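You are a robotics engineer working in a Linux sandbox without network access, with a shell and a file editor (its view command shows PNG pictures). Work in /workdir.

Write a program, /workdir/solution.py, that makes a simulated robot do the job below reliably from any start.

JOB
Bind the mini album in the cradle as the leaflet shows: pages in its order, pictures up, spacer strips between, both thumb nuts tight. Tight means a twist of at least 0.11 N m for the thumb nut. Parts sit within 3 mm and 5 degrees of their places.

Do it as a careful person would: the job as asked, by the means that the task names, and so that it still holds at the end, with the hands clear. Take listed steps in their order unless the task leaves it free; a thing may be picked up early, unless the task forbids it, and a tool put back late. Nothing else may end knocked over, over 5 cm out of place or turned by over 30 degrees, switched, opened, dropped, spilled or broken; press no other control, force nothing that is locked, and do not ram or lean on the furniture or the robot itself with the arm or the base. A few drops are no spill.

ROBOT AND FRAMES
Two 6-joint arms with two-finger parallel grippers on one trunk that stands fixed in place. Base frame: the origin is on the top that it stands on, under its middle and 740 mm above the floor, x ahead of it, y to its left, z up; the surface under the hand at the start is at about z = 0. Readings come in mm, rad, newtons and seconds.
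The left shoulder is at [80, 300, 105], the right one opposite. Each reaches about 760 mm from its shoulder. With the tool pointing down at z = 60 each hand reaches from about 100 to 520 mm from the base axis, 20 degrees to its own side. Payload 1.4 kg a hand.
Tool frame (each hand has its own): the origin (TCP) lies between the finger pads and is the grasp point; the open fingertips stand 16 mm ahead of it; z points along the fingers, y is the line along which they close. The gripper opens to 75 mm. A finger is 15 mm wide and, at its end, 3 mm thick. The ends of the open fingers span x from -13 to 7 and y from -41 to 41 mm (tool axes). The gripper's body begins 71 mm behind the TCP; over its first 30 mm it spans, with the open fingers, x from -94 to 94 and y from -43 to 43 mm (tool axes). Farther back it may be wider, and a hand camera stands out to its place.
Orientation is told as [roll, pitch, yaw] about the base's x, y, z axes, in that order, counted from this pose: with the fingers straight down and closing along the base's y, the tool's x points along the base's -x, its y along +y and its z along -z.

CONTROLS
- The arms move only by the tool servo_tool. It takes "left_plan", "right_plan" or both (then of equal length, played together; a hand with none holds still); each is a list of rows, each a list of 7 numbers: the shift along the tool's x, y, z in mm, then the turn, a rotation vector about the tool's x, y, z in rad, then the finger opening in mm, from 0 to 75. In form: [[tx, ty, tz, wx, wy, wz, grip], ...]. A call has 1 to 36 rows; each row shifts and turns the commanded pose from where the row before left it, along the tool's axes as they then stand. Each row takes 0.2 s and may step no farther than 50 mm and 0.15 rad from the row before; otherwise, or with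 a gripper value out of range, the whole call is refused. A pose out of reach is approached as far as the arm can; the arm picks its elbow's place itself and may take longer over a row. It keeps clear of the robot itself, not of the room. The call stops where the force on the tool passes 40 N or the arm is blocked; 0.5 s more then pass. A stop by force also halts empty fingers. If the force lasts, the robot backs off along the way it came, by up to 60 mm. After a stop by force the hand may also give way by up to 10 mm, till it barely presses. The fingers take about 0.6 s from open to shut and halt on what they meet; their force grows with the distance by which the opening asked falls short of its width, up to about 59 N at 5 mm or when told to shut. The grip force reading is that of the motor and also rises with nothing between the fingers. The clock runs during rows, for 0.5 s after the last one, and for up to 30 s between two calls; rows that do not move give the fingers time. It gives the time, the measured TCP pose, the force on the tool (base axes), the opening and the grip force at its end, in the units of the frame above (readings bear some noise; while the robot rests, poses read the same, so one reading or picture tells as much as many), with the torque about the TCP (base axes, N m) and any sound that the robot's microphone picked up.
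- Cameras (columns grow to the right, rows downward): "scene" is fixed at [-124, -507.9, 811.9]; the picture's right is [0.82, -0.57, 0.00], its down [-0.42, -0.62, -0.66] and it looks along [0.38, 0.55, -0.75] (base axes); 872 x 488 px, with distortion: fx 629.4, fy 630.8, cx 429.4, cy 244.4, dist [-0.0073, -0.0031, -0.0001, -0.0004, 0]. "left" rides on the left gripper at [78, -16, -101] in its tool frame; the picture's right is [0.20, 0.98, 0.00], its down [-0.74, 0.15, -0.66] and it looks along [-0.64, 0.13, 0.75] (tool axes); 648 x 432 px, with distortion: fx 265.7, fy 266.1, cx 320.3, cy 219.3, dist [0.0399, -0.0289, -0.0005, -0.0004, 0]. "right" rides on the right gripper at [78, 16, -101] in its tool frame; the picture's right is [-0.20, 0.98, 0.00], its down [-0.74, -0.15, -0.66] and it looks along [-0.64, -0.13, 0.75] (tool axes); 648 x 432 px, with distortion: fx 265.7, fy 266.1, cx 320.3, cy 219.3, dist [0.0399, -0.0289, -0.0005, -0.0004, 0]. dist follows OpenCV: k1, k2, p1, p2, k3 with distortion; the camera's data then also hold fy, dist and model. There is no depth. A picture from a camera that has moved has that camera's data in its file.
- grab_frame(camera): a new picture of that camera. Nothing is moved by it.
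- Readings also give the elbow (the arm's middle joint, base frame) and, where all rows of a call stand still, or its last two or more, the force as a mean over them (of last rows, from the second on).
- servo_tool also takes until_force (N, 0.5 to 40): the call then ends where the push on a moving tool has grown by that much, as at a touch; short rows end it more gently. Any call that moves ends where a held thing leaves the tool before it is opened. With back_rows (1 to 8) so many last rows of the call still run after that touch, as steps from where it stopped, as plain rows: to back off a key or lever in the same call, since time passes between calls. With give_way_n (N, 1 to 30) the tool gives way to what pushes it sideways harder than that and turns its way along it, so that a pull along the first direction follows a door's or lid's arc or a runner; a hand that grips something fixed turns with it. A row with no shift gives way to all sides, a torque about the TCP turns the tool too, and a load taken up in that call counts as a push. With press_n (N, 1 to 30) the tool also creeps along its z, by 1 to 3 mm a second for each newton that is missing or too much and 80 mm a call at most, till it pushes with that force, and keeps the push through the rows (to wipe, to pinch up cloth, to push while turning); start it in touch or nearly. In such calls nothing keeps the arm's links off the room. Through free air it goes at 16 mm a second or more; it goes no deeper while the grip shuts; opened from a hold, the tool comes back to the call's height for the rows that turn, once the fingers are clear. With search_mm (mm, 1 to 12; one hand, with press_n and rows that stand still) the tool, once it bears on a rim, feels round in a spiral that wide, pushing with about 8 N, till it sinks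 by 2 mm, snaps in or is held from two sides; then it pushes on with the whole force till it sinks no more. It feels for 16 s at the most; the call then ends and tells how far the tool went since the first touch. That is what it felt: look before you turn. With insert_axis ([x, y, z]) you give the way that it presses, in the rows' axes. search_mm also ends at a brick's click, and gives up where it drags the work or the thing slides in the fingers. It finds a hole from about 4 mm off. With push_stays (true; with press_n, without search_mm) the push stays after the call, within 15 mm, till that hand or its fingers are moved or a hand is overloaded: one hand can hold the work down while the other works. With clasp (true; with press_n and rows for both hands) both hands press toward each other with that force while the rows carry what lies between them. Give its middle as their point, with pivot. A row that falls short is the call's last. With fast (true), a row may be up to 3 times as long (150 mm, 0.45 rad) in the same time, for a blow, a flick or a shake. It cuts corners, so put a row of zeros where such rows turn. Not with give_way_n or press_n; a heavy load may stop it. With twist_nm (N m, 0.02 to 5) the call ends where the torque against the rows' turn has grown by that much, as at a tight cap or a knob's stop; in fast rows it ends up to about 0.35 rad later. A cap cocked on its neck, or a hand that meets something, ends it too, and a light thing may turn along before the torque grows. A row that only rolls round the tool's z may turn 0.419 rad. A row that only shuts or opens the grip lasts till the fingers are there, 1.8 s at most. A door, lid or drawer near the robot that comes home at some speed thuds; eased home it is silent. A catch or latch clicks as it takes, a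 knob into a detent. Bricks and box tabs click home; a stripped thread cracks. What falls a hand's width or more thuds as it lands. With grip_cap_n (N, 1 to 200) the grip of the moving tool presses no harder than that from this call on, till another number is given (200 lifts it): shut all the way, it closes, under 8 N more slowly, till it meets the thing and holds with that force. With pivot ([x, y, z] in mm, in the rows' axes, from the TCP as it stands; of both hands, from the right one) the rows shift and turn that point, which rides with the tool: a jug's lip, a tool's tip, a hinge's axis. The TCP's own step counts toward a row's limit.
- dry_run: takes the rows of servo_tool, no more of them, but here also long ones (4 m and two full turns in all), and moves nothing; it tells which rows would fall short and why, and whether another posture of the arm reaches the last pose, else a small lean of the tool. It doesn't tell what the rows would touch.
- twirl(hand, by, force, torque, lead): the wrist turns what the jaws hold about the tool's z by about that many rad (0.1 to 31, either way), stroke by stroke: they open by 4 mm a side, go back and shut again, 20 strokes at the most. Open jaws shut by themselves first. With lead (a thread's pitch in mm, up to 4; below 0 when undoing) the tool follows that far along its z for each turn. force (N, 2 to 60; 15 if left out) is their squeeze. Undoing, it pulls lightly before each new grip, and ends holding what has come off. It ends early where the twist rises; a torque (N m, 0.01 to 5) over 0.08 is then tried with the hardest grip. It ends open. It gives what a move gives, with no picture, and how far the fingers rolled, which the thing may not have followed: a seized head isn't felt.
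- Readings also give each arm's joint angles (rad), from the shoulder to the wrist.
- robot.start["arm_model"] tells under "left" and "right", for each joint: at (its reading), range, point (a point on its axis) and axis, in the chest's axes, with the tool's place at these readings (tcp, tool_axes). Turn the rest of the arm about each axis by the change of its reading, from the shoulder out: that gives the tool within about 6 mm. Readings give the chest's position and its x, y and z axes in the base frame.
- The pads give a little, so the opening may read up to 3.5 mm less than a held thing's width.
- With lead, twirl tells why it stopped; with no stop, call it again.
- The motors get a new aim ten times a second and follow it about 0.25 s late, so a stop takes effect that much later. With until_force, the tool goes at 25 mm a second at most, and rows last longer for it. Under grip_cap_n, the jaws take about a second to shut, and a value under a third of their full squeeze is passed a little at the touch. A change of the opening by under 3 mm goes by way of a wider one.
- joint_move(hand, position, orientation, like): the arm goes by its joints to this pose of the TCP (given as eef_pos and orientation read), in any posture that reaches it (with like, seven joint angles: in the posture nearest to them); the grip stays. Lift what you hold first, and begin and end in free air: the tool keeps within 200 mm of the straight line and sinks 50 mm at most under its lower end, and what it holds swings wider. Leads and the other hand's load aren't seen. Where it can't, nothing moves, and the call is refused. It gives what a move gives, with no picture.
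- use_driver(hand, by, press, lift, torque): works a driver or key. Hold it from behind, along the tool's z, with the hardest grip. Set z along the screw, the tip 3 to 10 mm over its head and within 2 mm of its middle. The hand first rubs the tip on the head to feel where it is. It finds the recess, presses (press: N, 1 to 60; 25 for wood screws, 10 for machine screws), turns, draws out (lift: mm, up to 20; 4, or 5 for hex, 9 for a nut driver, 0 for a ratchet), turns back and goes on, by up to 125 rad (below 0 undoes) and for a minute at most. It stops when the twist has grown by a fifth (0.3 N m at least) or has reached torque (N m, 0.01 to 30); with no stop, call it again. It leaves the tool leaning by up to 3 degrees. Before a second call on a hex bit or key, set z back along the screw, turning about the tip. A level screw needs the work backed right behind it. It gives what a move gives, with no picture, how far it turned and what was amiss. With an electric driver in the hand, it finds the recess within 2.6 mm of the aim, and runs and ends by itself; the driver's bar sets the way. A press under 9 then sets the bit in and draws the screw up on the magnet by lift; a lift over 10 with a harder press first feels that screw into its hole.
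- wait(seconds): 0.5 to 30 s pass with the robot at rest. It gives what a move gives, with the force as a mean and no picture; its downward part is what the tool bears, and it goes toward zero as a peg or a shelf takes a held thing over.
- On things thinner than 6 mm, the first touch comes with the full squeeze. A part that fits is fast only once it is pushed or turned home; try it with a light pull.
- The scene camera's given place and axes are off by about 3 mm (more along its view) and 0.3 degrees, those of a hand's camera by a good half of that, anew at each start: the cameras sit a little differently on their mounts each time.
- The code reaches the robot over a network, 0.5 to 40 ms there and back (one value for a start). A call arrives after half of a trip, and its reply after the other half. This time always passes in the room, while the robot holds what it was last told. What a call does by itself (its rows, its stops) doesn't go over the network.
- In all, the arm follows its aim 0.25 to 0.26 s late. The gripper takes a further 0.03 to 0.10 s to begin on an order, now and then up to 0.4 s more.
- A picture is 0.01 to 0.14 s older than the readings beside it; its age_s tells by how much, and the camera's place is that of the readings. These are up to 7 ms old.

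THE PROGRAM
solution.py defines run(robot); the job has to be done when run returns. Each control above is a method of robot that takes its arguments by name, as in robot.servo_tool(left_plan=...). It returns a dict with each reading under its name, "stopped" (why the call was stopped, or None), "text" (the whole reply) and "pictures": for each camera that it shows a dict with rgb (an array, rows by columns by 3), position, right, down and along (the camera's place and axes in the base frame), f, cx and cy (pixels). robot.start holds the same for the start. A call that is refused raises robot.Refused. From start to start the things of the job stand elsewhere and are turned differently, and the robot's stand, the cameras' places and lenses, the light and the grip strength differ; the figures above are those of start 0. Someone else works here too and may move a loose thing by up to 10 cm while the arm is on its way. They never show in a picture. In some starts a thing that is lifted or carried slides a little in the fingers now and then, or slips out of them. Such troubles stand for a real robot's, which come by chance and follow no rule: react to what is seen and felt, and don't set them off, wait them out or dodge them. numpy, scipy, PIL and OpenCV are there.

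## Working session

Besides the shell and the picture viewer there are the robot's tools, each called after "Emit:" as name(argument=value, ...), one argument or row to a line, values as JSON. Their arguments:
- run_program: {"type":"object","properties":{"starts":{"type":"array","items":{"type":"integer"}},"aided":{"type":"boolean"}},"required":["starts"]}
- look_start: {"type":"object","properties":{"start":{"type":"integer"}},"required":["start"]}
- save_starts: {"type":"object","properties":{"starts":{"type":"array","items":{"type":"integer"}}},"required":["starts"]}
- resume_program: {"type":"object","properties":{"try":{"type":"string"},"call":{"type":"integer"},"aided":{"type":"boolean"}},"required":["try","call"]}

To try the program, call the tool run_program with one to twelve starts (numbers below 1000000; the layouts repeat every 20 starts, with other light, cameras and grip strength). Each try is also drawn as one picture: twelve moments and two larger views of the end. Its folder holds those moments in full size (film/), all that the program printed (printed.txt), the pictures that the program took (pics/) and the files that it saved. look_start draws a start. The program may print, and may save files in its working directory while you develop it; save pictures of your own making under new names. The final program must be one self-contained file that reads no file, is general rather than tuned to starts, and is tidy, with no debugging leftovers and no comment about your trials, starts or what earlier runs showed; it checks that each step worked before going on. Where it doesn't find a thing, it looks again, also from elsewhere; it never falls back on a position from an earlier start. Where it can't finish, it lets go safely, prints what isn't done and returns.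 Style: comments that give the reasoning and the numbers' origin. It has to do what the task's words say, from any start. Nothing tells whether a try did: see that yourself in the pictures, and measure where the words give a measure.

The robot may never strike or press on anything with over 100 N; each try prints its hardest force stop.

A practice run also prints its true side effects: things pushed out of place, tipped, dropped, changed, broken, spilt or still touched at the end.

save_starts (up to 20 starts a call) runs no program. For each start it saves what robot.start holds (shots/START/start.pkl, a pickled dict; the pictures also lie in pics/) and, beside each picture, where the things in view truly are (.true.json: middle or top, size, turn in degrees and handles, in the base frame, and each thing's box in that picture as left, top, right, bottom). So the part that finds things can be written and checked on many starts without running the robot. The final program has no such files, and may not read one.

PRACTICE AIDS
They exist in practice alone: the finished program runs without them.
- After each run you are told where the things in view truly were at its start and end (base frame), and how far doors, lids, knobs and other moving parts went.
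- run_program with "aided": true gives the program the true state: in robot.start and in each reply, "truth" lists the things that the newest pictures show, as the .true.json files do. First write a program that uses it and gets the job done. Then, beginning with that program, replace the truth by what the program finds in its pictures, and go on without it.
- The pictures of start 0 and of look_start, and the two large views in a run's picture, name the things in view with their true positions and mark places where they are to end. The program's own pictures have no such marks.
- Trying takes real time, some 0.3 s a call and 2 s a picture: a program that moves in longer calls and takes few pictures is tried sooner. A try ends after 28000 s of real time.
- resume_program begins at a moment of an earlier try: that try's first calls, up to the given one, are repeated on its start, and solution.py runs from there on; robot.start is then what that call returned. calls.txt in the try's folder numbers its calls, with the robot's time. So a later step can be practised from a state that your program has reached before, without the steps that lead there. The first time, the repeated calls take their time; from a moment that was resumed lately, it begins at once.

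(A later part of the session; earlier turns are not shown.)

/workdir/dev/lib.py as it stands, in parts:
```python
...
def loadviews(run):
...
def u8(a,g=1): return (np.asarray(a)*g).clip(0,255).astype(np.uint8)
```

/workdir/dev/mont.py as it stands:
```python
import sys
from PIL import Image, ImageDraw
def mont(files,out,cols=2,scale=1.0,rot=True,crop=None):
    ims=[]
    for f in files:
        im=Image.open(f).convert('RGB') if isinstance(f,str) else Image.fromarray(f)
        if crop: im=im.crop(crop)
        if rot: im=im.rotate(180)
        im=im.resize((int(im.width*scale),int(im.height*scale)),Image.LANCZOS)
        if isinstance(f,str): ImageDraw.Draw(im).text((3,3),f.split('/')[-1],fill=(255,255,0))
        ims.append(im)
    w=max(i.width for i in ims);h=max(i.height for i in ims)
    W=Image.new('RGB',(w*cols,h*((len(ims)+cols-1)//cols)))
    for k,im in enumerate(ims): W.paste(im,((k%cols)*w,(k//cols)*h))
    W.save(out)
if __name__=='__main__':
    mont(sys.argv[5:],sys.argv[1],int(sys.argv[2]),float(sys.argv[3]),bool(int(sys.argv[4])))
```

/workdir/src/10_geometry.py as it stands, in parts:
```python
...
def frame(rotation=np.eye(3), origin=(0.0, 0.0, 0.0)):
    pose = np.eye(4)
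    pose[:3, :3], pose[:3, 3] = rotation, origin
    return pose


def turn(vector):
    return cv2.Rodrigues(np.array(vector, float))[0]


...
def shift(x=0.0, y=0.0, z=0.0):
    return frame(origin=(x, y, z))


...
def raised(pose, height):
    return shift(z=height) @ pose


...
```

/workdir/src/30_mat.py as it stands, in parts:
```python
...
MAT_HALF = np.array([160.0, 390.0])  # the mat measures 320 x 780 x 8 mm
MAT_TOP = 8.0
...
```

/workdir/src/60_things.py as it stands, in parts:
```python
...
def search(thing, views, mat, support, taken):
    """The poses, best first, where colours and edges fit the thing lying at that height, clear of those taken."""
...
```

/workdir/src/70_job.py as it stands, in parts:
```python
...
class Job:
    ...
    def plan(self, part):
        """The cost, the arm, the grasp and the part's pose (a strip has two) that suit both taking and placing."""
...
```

Emit:
run_program(
  starts=[6,2,0,4],
  aided=false,
)

```text
start 6: the program ran to its end; ended at 297 s after 308 calls; force stops 0; side effects: none; picture: runs/015_start6/film.png
truly, at the start (base frame, mm): binding cradle middle [230.0, 20.0, 23.0], turned -90.0 degrees; post cover middle [225.0, -295.0, 42.0], turned -90.0 degrees; spacer strip middle [182.0, -145.0, 22.0], turned -89.0 degrees; album page middle [335.0, 181.0, 23.0], turned -87.0 degrees; spacer strip middle [236.0, -145.0, 22.0], turned -92.0 degrees; album page middle [225.0, 331.0, 23.0], turned -89.0 degrees; spacer strip middle [290.0, -145.0, 22.0], turned -90.0 degrees; album page middle [335.0, 331.0, 23.0], turned -91.0 degrees; spacer strip middle [344.0, -145.0, 22.0], turned -88.0 degrees; album page middle [225.0, 181.0, 23.0], turned -93.0 degrees; spacer strip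 middle [398.0, -145.0, 22.0], turned -91.0 degrees; patterned cover middle [335.0, -295.0, 22.0], turned -92.0 degrees; thumb nut middle [360.0, 55.0, 14.0], turned 90.0 degrees; thumb nut middle [365.0, 3.0, 14.0], turned -169.0 degrees; drying rest middle [280.0, -295.0, 14.0], turned -90.0 degrees; drying rest middle [280.0, 335.0, 14.0], turned -90.0 degrees
truly, at the end (base frame, mm): binding cradle middle [230.0, 20.0, 23.0], turned -90.0 degrees; post cover middle [229.0, 21.0, 54.0], turned -90.0 degrees; spacer strip middle [249.0, 21.0, 37.0], turned -90.0 degrees; album page middle [229.0, 15.0, 42.0], turned -90.0 degrees; album page middle [229.0, 16.0, 48.0], turned -90.0 degrees; album page middle [229.0, 16.0, 54.0], turned -90.0 degrees; spacer strip middle [248.0, 20.0, 43.0], turned 91.0 degrees; album page middle [229.0, 17.0, 60.0], turned -90.0 degrees; patterned cover middle [230.0, 19.0, 72.0], turned -90.0 degrees; thumb nut middle [360.0, 55.0, 14.0], turned 90.0 degrees; thumb nut middle [365.0, 3.0, 14.0], turned -169.0 degrees; project board middle [290.0, 20.0, 4.0], turned -90.0 degrees; drying rest middle [280.0, 335.0, 14.0], turned -90.0 degrees; drying rest middle [280.0, 185.0, 14.0], turned -90.0 degrees; drying rest middle [290.0, -145.0, 14.0], turned -90.0 degrees; drying rest middle [280.0, -295.0, 14.0], turned -90.0 degrees
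Traceback (most recent call last):
  File "solution.py", line 1395, in run
    job.bind()
    ~~~~~~~~^^
  File "solution.py", line 1319, in bind
    self.add(part)
    ~~~~~~~~^^^^^^
  File "solution.py", line 1387, in _logged_add
    _add(self, part)
    ~~~~^^^^^^^^^^^^
  File "solution.py", line 1308, in add
    self.see_album(view)
    ~~~~~~~~~~~~~~^^^^^^
  File "solution.py", line 1242, in see_album
    raise Trouble("the album is no longer where it was")
<run_path>.Trouble: the album is no longer where it was

start 2: the program ran to its end; ended at 100 s after 104 calls; force stops 0; side effects: none; picture: runs/015_start2/film.png
truly, at the start (base frame, mm): binding cradle middle [230.0, -80.0, 23.0], turned -90.0 degrees; post cover middle [225.0, -395.0, 42.0], turned -90.0 degrees; spacer strip middle [182.0, -245.0, 22.0], turned -89.0 degrees; album page middle [335.0, 81.0, 23.0], turned -87.0 degrees; spacer strip middle [236.0, -245.0, 22.0], turned -92.0 degrees; album page middle [225.0, 231.0, 23.0], turned -89.0 degrees; spacer strip middle [290.0, -245.0, 22.0], turned -90.0 degrees; album page middle [335.0, 231.0, 23.0], turned -91.0 degrees; spacer strip middle [344.0, -245.0, 22.0], turned -88.0 degrees; album page middle [225.0, 81.0, 23.0], turned -93.0 degrees; spacer strip middle [398.0, -245.0, 22.0], turned -91.0 degrees; patterned cover middle [335.0, -395.0, 22.0], turned -92.0 degrees; thumb nut middle [351.0, -28.0, 14.0], turned 14.0 degrees; thumb nut middle [367.0, -130.0, 14.0], turned -36.0 degrees; drying rest middle [290.0, -245.0, 14.0], turned -90.0 degrees; drying rest middle [280.0, 235.0, 14.0], turned -90.0 degrees
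truly, at the end (base frame, mm): binding cradle middle [230.0, -80.0, 23.0], turned -90.0 degrees; post cover middle [230.0, -80.0, 54.0], turned -90.0 degrees; spacer strip middle [182.0, -245.0, 22.0], turned -89.0 degrees; album page middle [335.0, 81.0, 23.0], turned -87.0 degrees; spacer strip middle [236.0, -245.0, 22.0], turned -92.0 degrees; album page middle [225.0, 231.0, 23.0], turned -89.0 degrees; spacer strip middle [290.0, -245.0, 22.0], turned -90.0 degrees; album page middle [335.0, 231.0, 23.0], turned -91.0 degrees; spacer strip middle [249.0, -79.0, 37.0], turned -90.0 degrees; album page middle [225.0, 81.0, 23.0], turned -93.0 degrees; spacer strip middle [398.0, -245.0, 22.0], turned -91.0 degrees; patterned cover middle [335.0, -395.0, 22.0], turned -92.0 degrees; thumb nut middle [351.0, -28.0, 14.0], turned 14.0 degrees; thumb nut middle [367.0, -130.0, 14.0], turned -36.0 degrees; drying rest middle [280.0, 85.0, 14.0], turned -90.0 degrees; drying rest middle [280.0, 235.0, 14.0], turned -90.0 degrees
Traceback (most recent call last):
  File "solution.py", line 1395, in run
    job.bind()
    ~~~~~~~~^^
  File "solution.py", line 1319, in bind
    self.add(part)
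    ~~~~~~~~^^^^^^
  File "solution.py", line 1387, in _logged_add
    _add(self, part)
    ~~~~^^^^^^^^^^^^
  File "solution.py", line 1297, in add
    self.take(arm, part, grasp)
    ~~~~~~~~~^^^^^^^^^^^^^^^^^^
  File "solution.py", line 1221, in take
    raise Trouble(f"the fingers did not close on the {thing.name}")
<run_path>.Trouble: the fingers did not close on the red page

start 0: the program ran to its end; ended at 285 s after 294 calls; force stops 0; side effects: none; picture: runs/015_start0/film.png
truly, at the start (base frame, mm): binding cradle middle [230.0, 20.0, 23.0], turned -90.0 degrees; post cover middle [225.0, -295.0, 42.0], turned -90.0 degrees; spacer strip middle [182.0, -145.0, 22.0], turned -89.0 degrees; album page middle [335.0, 181.0, 23.0], turned -87.0 degrees; spacer strip middle [236.0, -145.0, 22.0], turned -92.0 degrees; album page middle [225.0, 331.0, 23.0], turned -89.0 degrees; spacer strip middle [290.0, -145.0, 22.0], turned -90.0 degrees; album page middle [335.0, 331.0, 23.0], turned -91.0 degrees; spacer strip middle [344.0, -145.0, 22.0], turned -88.0 degrees; album page middle [225.0, 181.0, 23.0], turned -93.0 degrees; spacer strip middle [398.0, -145.0, 22.0], turned -91.0 degrees; patterned cover middle [335.0, -295.0, 22.0], turned -92.0 degrees; thumb nut middle [360.0, 55.0, 14.0], turned 90.0 degrees; thumb nut middle [351.0, -30.0, 14.0], turned -4.0 degrees; drying rest middle [280.0, 335.0, 14.0], turned -90.0 degrees; drying rest middle [280.0, -295.0, 14.0], turned -90.0 degrees
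truly, at the end (base frame, mm): binding cradle middle [230.0, 20.0, 23.0], turned -90.0 degrees; post cover middle [231.0, 21.0, 54.0], turned -90.0 degrees; album page middle [231.0, 17.0, 42.0], turned -90.0 degrees; spacer strip middle [249.0, 21.0, 56.0], turned -90.0 degrees; album page middle [231.0, 17.0, 48.0], turned -90.0 degrees; spacer strip middle [249.0, 20.0, 50.0], turned -90.0 degrees; album page middle [230.0, 16.0, 54.0], turned -90.0 degrees; spacer strip middle [250.0, 20.0, 43.0], turned -90.0 degrees; album page middle [230.0, 16.0, 60.0], turned -90.0 degrees; spacer strip middle [250.0, 20.0, 63.0], turned 90.0 degrees; patterned cover middle [231.0, 21.0, 65.0], turned -90.0 degrees; thumb nut middle [360.0, 55.0, 14.0], turned 90.0 degrees; thumb nut middle [351.0, -30.0, 14.0], turned -4.0 degrees; project board middle [290.0, 20.0, 4.0], turned -90.0 degrees; drying rest middle [280.0, 335.0, 14.0], turned -90.0 degrees; drying rest middle [280.0, 185.0, 14.0], turned -90.0 degrees

start 4: the program ran to its end; ended at 138 s after 156 calls; force stops 0; side effects: none; picture: runs/015_start4/film.png
truly, at the start (base frame, mm): binding cradle middle [280.0, 70.0, 23.0], turned -90.0 degrees; post cover middle [275.0, -245.0, 42.0], turned -90.0 degrees; spacer strip middle [232.0, -95.0, 22.0], turned -89.0 degrees; album page middle [385.0, 231.0, 23.0], turned -87.0 degrees; spacer strip middle [286.0, -95.0, 22.0], turned -92.0 degrees; album page middle [275.0, 381.0, 23.0], turned -89.0 degrees; spacer strip middle [340.0, -95.0, 22.0], turned -90.0 degrees; album page middle [385.0, 381.0, 23.0], turned -91.0 degrees; spacer strip middle [394.0, -95.0, 22.0], turned -88.0 degrees; album page middle [275.0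, 231.0, 23.0], turned -93.0 degrees; spacer strip middle [448.0, -95.0, 22.0], turned -91.0 degrees; patterned cover middle [385.0, -245.0, 22.0], turned -92.0 degrees; thumb nut middle [410.0, 105.0, 14.0], turned 90.0 degrees; thumb nut middle [391.0, 34.0, 14.0], turned -76.0 degrees; drying rest middle [330.0, -245.0, 14.0], turned -90.0 degrees; drying rest middle [330.0, 235.0, 14.0], turned -90.0 degrees
truly, at the end (base frame, mm): binding cradle middle [280.0, 70.0, 23.0], turned -90.0 degrees; post cover middle [280.0, 70.0, 54.0], turned -90.0 degrees; spacer strip middle [232.0, -95.0, 22.0], turned -89.0 degrees; album page middle [280.0, 66.0, 42.0], turned -90.0 degrees; spacer strip middle [286.0, -95.0, 22.0], turned -92.0 degrees; album page middle [275.0, 381.0, 23.0], turned -89.0 degrees; album page middle [385.0, 381.0, 23.0], turned -91.0 degrees; spacer strip middle [394.0, -95.0, 22.0], turned -88.0 degrees; album page middle [275.0, 231.0, 23.0], turned -93.0 degrees; spacer strip middle [448.0, -95.0, 22.0], turned -91.0 degrees; patterned cover middle [385.0, -245.0, 22.0], turned -92.0 degrees; thumb nut middle [410.0, 105.0, 14.0], turned 90.0 degrees; thumb nut middle [391.0, 34.0, 14.0], turned -76.0 degrees; drying rest middle [340.0, -95.0, 14.0], turned -90.0 degrees; drying rest middle [330.0, -245.0, 14.0], turned -90.0 degrees; project board middle [340.0, 70.0, 4.0], turned -90.0 degrees
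Traceback (most recent call last):
  File "solution.py", line 1395, in run
    job.bind()
    ~~~~~~~~^^
  File "solution.py", line 1318, in bind
    self.add(strip)
    ~~~~~~~~^^^^^^^
  File "solution.py", line 1387, in _logged_add
    _add(self, part)
    ~~~~^^^^^^^^^^^^
  File "solution.py", line 1297, in add
    self.take(arm, part, grasp)
    ~~~~~~~~~^^^^^^^^^^^^^^^^^^
  File "solution.py", line 1221, in take
    raise Trouble(f"the fingers did not close on the {thing.name}")
<run_path>.Trouble: the fingers did not close on the spacer strip
```

```bash
cd /workdir; tail -7 runs/015_start2/notes.txt | cut -c1-150; echo; tail -7 runs/015_start4/notes.txt | cut -c1-150; echo; tail -16 runs/015_start6/notes.txt | grep -v held | cut -c1-150; echo; for s in 0 6; do grep "album \|seated" runs/015_start$s/notes.txt | cut -d' ' -f1,4- | tail -n +3 | paste -sd' ' | sed 's/#[0-9]* seated/\n seated/g; s/True //g'; done
```

```text
#46 c99 95s grasp error [ 26.59 54.81 -84.72]
#47 c101 96s lying red page True 0.99 246 [-0.01 -0.08 0.06 0.02 0.04 -0.01]
#47 c101 96s grasp error [ 26.58 54.7 -84.66]
#48 c103 97s lying red page True 0.98 246 [-0.01 -0.04 0.03 0.01 0.04 0.01]
#48 c103 97s grasp error [ 26.59 54.63 -84.61]
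#48 c104 100s shut 0.10 14.7
#48 c104 100s STATE 104 end

#70 c151 134s grasp error [ -1.18 -25.32 -75.82]
#71 c153 135s lying spacer strip True 0.98 110 [-0.01 0.03 0.04 0.01 -0. 0. ]
#71 c153 135s grasp error [ -1.18 -25.26 -75.77]
#72 c155 136s lying spacer strip True 1.00 111 [-0. 0.04 0.03 0.02 -0. 0.02]
#72 c155 136s grasp error [ -1.18 -25.17 -75.71]
#72 c156 138s shut 0.30 0.1
#72 c156 138s STATE 156 end

#127 c293 279s album True 0.84 283 [ 0.1 -0.13 -0.01 -0. 0. -0.11]
#127 c293 279s TRUE None [246.99 21.31 61.18]
#127 c293 279s STATE 293 patterned cover
#127 c293 279s PLAN patterned cover right 0.00 [ 1. -0. 0.]
#128 c295 282s lying patterned cover True 0.92 206 [-0.02 -0.08 0.04 -0.01 0.04 0.01]
#129 c297 284s lying patterned cover True 0.89 200 [-0.02 0.05 0.03 -0.02 0.04 0.04]
#129 c297 284s grasp error [ 0.61 -0.82 0.74]
#129 c298 286s shut 59.30 25.4
#131 c302 291s album True 0.64 199 [ 0. -0.28 -0. 0. -0.01 0.37]
#132 c304 293s guide [ -0.31 1.72 -47.51 0.32 1.7 -46.19] False
#133 c308 297s seated 0.90 206 [ 0.59 -1.25 5.48 0.3 -14.8 -0.56]
#133 c308 297s album True 0.36 230 [ 0.67 4.39 -0. 0.02 0.01 -0.56]
#133 c308 297s STATE 308 end


 seated 0.85 294 [-0.14 -0.67 1.25 -0.31 -0.77 -0.13] #27 album 0.83 302 [-0.21 -0.35 0.05 -0.03 -0.03 -0.2 ] #31 album 0.82 203 [ 0.17 -0.16 0.01 -0.01 -0.05 0.25] 
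 seated 0.95 128 [ 0.52 0.11 1.18 -1.16 -0.28 -0.06] #42 album 0.73 341 [ 0.19 0.29 0.03 -0.03 -0.01 -0.25] #46 album 0.93 258 [ 0.25 0.49 -0.02 -0. -0.01 0.21] 
 seated 0.93 246 [ 0.33 0.8 0.61 -0.26 -0.63 -0.35] #54 album 0.73 310 [ 0.02 0.1 -0.02 0.01 -0.03 -0.09] #58 album 0.69 213 [-0.07 0.09 -0.01 0.02 -0.01 -0.23] 
 seated 0.94 128 [-0.03 -0.81 0.49 -0.16 -0.65 0.09] #64 album 0.80 318 [-0.02 -0.23 -0.01 0.01 -0.02 0.09] #68 album 0.71 236 [ 0.1 0.14 -0.01 -0.01 -0.01 0.05] 
 seated 0.91 246 [ 0.32 0.85 0.3 0.09 -0.51 0.08] #78 album 0.75 302 [ 0.18 0.04 -0.01 0.02 -0.01 0.35] #82 album 0.61 204 [-0.12 0. -0.01 0.02 -0.01 -0.35] 
 seated 0.91 128 [-0.95 -0.24 0.21 -0.16 -0.86 0.25] #90 album 0.55 304 [-0.26 -0.25 -0.02 0. -0. 0.22] #94 album 0.71 222 [-0.03 0.25 -0.01 -0.01 0.02 -0.04] 
 seated 0.97 246 [-0.07 -0.03 0.18 0.02 -1.17 -0.05] #100 album 0.96 290 [ 0.07 0.06 0.01 -0.02 0.02 -0.03] #104 album 0.90 187 [-0.11 -0.26 -0.01 -0.01 -0. 0.03] 
 seated 0.95 128 [-0.26 0.43 0.08 -0.02 -0.28 -0.23] #106 album 0.91 290 [-0.14 -0.23 -0. -0.01 0.01 -0.02] #110 album 0.94 205 [ 0.18 0.48 -0. -0. 0.01 0.02] 
 seated 0.97 246 [-0.41 -0.02 -0.14 0.07 -1.64 -0.3 ] #114 album 0.89 278 [-0.15 0.13 -0. 0.01 0.01 -0.46] #118 album 0.68 195 [ 0.11 -0.25 -0.01 -0.01 0.01 0.43] 
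 seated 0.94 128 [ 0.45 -0.46 0.63 -0.27 -1.11 -0.36] #120 album 0.63 282 [ 0.12 -0.2 -0.01 -0.01 -0. -0.1 ] #124 album 0.61 198 [ 3.87 0.08 -0.01 -0. -0.02 -0.13] 
 seated 0.88 206 [-3.58 0.6 -0.61 -0.15 -2.16 -0.03] #126 album 0.73 230 [-3.81 0.16 -0.02 -0.01 0.02 -0.01]

 seated 0.79 294 [-0.74 0.09 1.44 0.03 -0.69 -0.01] #31 album 0.78 302 [-0.81 0.53 0.05 0.04 -0.02 -0.02] #35 album 0.70 204 [ 0.19 -0.45 -0.01 -0.01 -0.02 0.14] 
 seated 0.97 128 [ 0.28 0.49 1.8 -0.78 -0.32 -0.07] #43 album 0.71 341 [ 0.03 0.06 0.04 0. -0.02 -0.17] #47 album 0.86 259 [ 0.38 0.1 -0.02 0. -0.02 0.32] 
 seated 0.91 246 [-0.51 -0.4 1.17 0.5 -0.32 -0.04] #59 album 0.72 310 [-0.38 -0.03 0. -0.01 0.01 -0.15] #63 album 0.67 214 [-0.16 -0.3 -0.02 -0.01 -0.01 0.15] 
 seated 0.95 128 [-0.42 -0.28 1.06 -0.46 -0.77 0.18] #68 album 0.85 317 [-0.28 -0.14 -0.01 -0.01 -0.01 0.01] #72 album 0.81 228 [ 0.04 0.33 -0.01 -0.02 0. -0.02] 
 seated 0.91 246 [-0.08 0.47 1.22 0.83 -0.86 -0.24] #78 album 0.80 302 [ 0.19 0.16 -0. 0.01 0.03 -0.3 ] #82 album 0.83 225 [-0.23 -0.36 -0.01 -0.01 -0. 0.2 ] 
 seated 0.95 128 [-0.47 -0.34 1.07 -0.55 -1. 0.04] #88 album 0.86 304 [-0.06 -0.08 -0. -0.02 0.02 0.04] #92 album 0.82 222 [ 0.08 0.4 -0.01 -0.02 0.01 -0.08] 
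 seated 0.93 246 [ 0.26 0.81 0.57 0.13 -1.21 -0.32] #102 album 0.89 290 [ 0.26 0.35 0. -0.01 -0.01 -0.11] #106 album 0.83 212 [-0.04 -0.17 -0.01 -0. -0. 0.02] 
 seated 0.91 128 [-0.09 -0.23 0.59 -0.14 -0.66 0.23] #111 album 0.89 287 [-0.07 -0.15 -0.01 0. 0. 0.09] #115 album 0.84 206 [-0.02 0.28 -0.01 -0.01 0. 0.01] 
 seated 0.96 246 [ 0.13 0.61 0.26 0.26 -1.45 -0.12] #120 album 0.81 278 [ 0.12 -0.06 -0. 0.03 0. -0.21] #124 album 0.54 195 [-0.15 -0.13 -0.01 -0. -0. 0.14] 
 seated 0.91 128 [ 0.33 -0.66 0.92 -0.31 -0.9 0.04] #127 album 0.84 283 [ 0.1 -0.13 -0.01 -0. 0. -0.11] #131 album 0.64 199 [ 0. -0.28 -0. 0. -0.01 0.37] 
 seated 0.90 206 [ 0.59 -1.25 5.48 0.3 -14.8 -0.56] #133 album 0.36 230 [ 0.67 4.39 -0. 0.02 0.01 -0.56]
```

```bash
cd /workdir; tail -14 runs/015_start2/notes.txt | head -8| cut -c1-150; tail -14 runs/015_start4/notes.txt | head -8| cut -c1-150; tail -22 runs/015_start2/calls.txt | head -14 | paste -sd' '; cd dev; python - <<'E'
from lib import *
for r,n in(('015_start2',7),('015_start4',7)):
    V=loadviews(r)
    for v in V[-n:]: print(v.index,v.h,v.where,v.tool[:3,3],v.joints,round(v.opening,1))
E
grep -A12 "#124 " ../runs/015_start0/notes.txt | cut -c1-130 | tail -9
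```

```text
#43 c93 91s TRUE None [248.39 -78.3 35.86]
#43 c93 91s STATE 93 red page
#43 c93 91s PLAN red page right 0.02 [ 1. -0. 0.]
#44 c95 93s lying red page True 0.98 246 [ 0.13 -0.72 0.39 0.17 0.02 -0.1 ]
#45 c97 94s lying red page True 0.98 246 [-0.03 -0.1 0.17 0.06 0.03 0.05]
#45 c97 94s grasp error [ 26.61 54.88 -84.79]
#46 c99 95s lying red page True 0.98 246 [-0.01 -0.05 0.08 0.02 0.03 0. ]
#46 c99 95s grasp error [ 26.59 54.81 -84.72]
#67 c145 130s TRUE None [280.68 70.55 39.29]
#67 c145 130s STATE 145 spacer strip
#67 c145 130s PLAN spacer strip left 0.00 [-1. 0. 0.]
#68 c147 132s lying spacer strip True 1.00 128 [ 0. 0. 0.11 -0.01 -0.01 -0.04]
#69 c149 133s lying spacer strip True 0.98 111 [ 0.03 0.05 0.08 -0.01 -0. 0.04]
#69 c149 133s grasp error [ -1.18 -25.37 -75.89]
#70 c151 134s lying spacer strip True 1.00 111 [ 0. 0.02 0.07 0.01 -0. -0. ]
#70 c151 134s grasp error [ -1.18 -25.32 -75.82]
83 84.0 s grab_frame 84 85.2 s servo_tool 85 85.2 s grab_frame 86 86.8 s servo_tool 87 86.8 s grab_frame 88 88.0 s servo_tool 89 88.1 s grab_frame 90 89.4 s servo_tool 91 90.3 s servo_tool 92 91.3 s servo_tool 93 91.3 s grab_frame 94 93.2 s servo_tool 95 93.3 s grab_frame 96 94.1 s servo_tool
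42 right see_held<guide_down [248.46 -77.55  59.51] [ 0.97  0.22  1.84  1.06  1.57 -0.53] 19.3
43 right add<_logged_add [247.89 -77.55  94.82] [ 0.97  0.19  1.73  1.19  1.57 -0.53] 74.7
44 right see_lying<take [307.58  30.61 114.48] [ 1.01  0.64  1.    1.42  1.57 -0.63] 71.0
45 right see_lying<take [307.5   30.52 114.6 ] [ 1.01  0.64  1.    1.42  1.57 -0.63] 71.0
46 right see_lying<take [307.52  30.53 114.6 ] [ 1.01  0.64  1.    1.42  1.57 -0.63] 71.0
47 right see_lying<take [307.53  30.56 114.59] [ 1.01  0.64  1.    1.41  1.57 -0.63] 71.0
48 right see_lying<take [307.52  30.59 114.57] [ 1.01  0.64  1.    1.41  1.57 -0.63] 71.0
66 left see_held<guide_down [280.8   70.27  64.06] [ 0.88  0.32  1.7   1.13  1.53 -0.66] 57.2
67 left add<_logged_add [281.44  69.39  97.93] [ 0.88  0.31  1.57  1.27  1.53 -0.66] 75.0
68 left see_lying<take [287.81 -69.48 106.31] [ 1.06  0.73  0.88  1.43  1.52 -0.59] 35.3
69 left see_lying<take [287.84 -69.89 104.93] [ 1.06  0.74  0.88  1.43  1.52 -0.58] 32.8
70 left see_lying<take [287.84 -69.93 104.93] [ 1.06  0.74  0.88  1.43  1.52 -0.58] 32.8
71 left see_lying<take [287.84 -69.96 104.91] [ 1.06  0.74  0.88  1.43  1.52 -0.58] 32.8
72 left see_lying<take [287.83 -70.02 104.89] [ 1.06  0.74  0.88  1.43  1.52 -0.58] 32.8
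#124 c288 280s held patterned cover True 0.86 162 [-0. 0.02 -0.01 -0.07 0.09 -0.01] 59.20 [-0.3 -0.9 3.1]
#124 c288 280s album True 0.61 198 [ 3.87 0.08 -0.01 -0. -0.02 -0.13]
#125 c290 282s held patterned cover True 0.86 162 [ 0.02 0. -0.06 0.07 0.01 -0.01] 59.20 [0.5 3.7 1.9]
#125 c290 282s guide [ 3.29 -0.05 -50.31 3.39 -0.05 -50.63] False
#126 c294 285s seated 0.88 206 [-3.58 0.6 -0.61 -0.15 -2.16 -0.03]
#126 c294 285s album True 0.73 230 [-3.81 0.16 -0.02 -0.01 0.02 -0.01]
#126 c294 285s TRUE None [230.21 22.3 63.68]
#126 c294 285s STATE 294 end
```

```bash
cd /workdir; cat > dev/slides.py <<'E'
import re,sys,glob,numpy as np
for f in sorted(sum([glob.glob(f'/workdir/runs/{a}*/notes.txt') for a in sys.argv[1:]],[])):
    prev=''
    for l in open(f):
        m=re.search(r'(held|lying) (.*?) (True|False) (\S+) (\d+) \[(.*?)\]',l)
        if m:
            d=np.array(m[6].split(),float)
            if (np.abs(d[:3]).max()>1.3 or np.abs(d[3:]).max()>2.5 or float(m[4])<.62 or m[3]=='False'): print(f.split('/')[-2],l.strip()[:130],'| prev',prev.split()[3] if prev else '')
        if 'left the tool' in l: print(f.split('/')[-2],l.strip()[:130])
        prev=l
E
python dev/slides.py 015; cd dev; python - <<'E'
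from lib import *
V=loadviews('015_start0'); mat=V[10].mat
sheet = mat @ frame(turn((0, np.radians(-65), 0)), (MAT_HALF[0] + 25, 0, -MAT_TOP)) @ shift(60)
ims=[]
for k in (9,):
    c,seen,_=V[k].plan(sheet,55,215,0.33); ims.append(u8(c[::-1,::-1]*seen[::-1,::-1,None]))
cv2.imwrite('/tmp/a.png',np.vstack(ims)[...,::-1])
E
```

```text
015_start0 #18 c38 52s held post cover True 0.95 237 [-0.19 0. 0.2 0.1 -2.55 -0.02] 59.00 [2.2 7. 8.6] | prev guide
015_start0 #46 c101 100s held red page True 0.94 200 [ 0.06 -0.01 3.6 -0.24 -0.98 0.02] 57.30 [-1.4 2. -0.1] | prev held
015_start0 #104 c237 217s held spacer strip True 0.96 75 [ 1.44 0.17 -2.12 0.56 1.53 -0.05] 19.50 [-0.2 -0.3 2.5] | prev held
015_start0 #105 c239 219s held spacer strip True 0.97 75 [-1.39 -0.14 2.05 -0.43 -1.35 0.03] 19.50 [4.4 8.1 1.8] | prev album
015_start2 #15 c32 49s held post cover True 0.95 239 [ 0.04 0.09 5.16 -0.17 -1.54 0.03] 59.00 [-0.1 -0.9 2.8] | prev held
015_start2 #30 c65 74s held spacer strip True 0.99 74 [ 0.18 0.13 2.06 -0.3 -0.59 0.2 ] 19.30 [0.4 0.6 1.9] | prev held
015_start4 #28 c61 71s held spacer strip True 0.79 75 [ 0.24 0.05 -1.36 0.24 -0.25 -0.35] 19.40 [-0.5 0.3 -2.8] | prev shut
015_start4 #29 c63 74s held spacer strip True 0.97 74 [-0.82 0.02 1.93 -0.18 0.29 0.26] 19.40 [1.9 4.7 2.7] | prev held
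015_start6 #14 c30 48s held post cover True 0.87 236 [ 0.05 0.1 3.18 -0.34 -0.15 0.13] 59.20 [-1.4 -0.7 1.9] | prev held
015_start6 #18 c38 53s held post cover True 0.94 240 [-0.12 -0.01 0.07 0.12 -2.56 0.03] 59.20 [2.5 4.9 8.4] | prev guide
015_start6 #35 c75 79s held spacer strip True 0.93 74 [ 0.35 0.13 2.35 -0.37 -0.59 0.15] 19.30 [-0.1 -0.8 2.6] | prev held
015_start6 #132 c304 293s held patterned cover True 0.89 161 [ 0.06 0. 2.25 0.19 -1.21 0.04] 59.30 [2.6 4.8 2.2] | prev album
```

View /tmp/a.png

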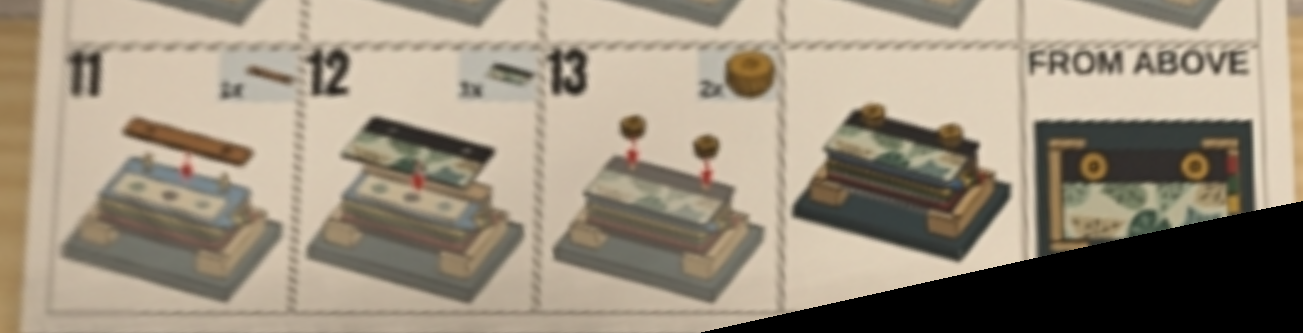

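```bash
cd /workdir/dev; python - <<'E'
from lib import *
import json
d=json.load(open('../shots/2/pics/000_scene.true.json'))
print([(t['centre'],t['size']) for t in d['things'] if 'rest' in t['name']])
V=loadviews('015_start0'); mat=V[10].mat
ims=[]
for k in (3,4):
    c,seen,_=V[k].plan(raised(mat,4)@shift(0,-325 if k==3 else -165,0),150,75,0.5); ims.append(u8(c*seen[...,None]).transpose(1,0,2)[::-1])
cv2.imwrite('/tmp/a.png',np.hstack(ims)[...,::-1])
E
```

```text
[([290.0, -245.0, 14.0], [98.0, 280.0, 12.0]), ([280.0, 235.0, 14.0], [98.0, 210.0, 12.0])]
```

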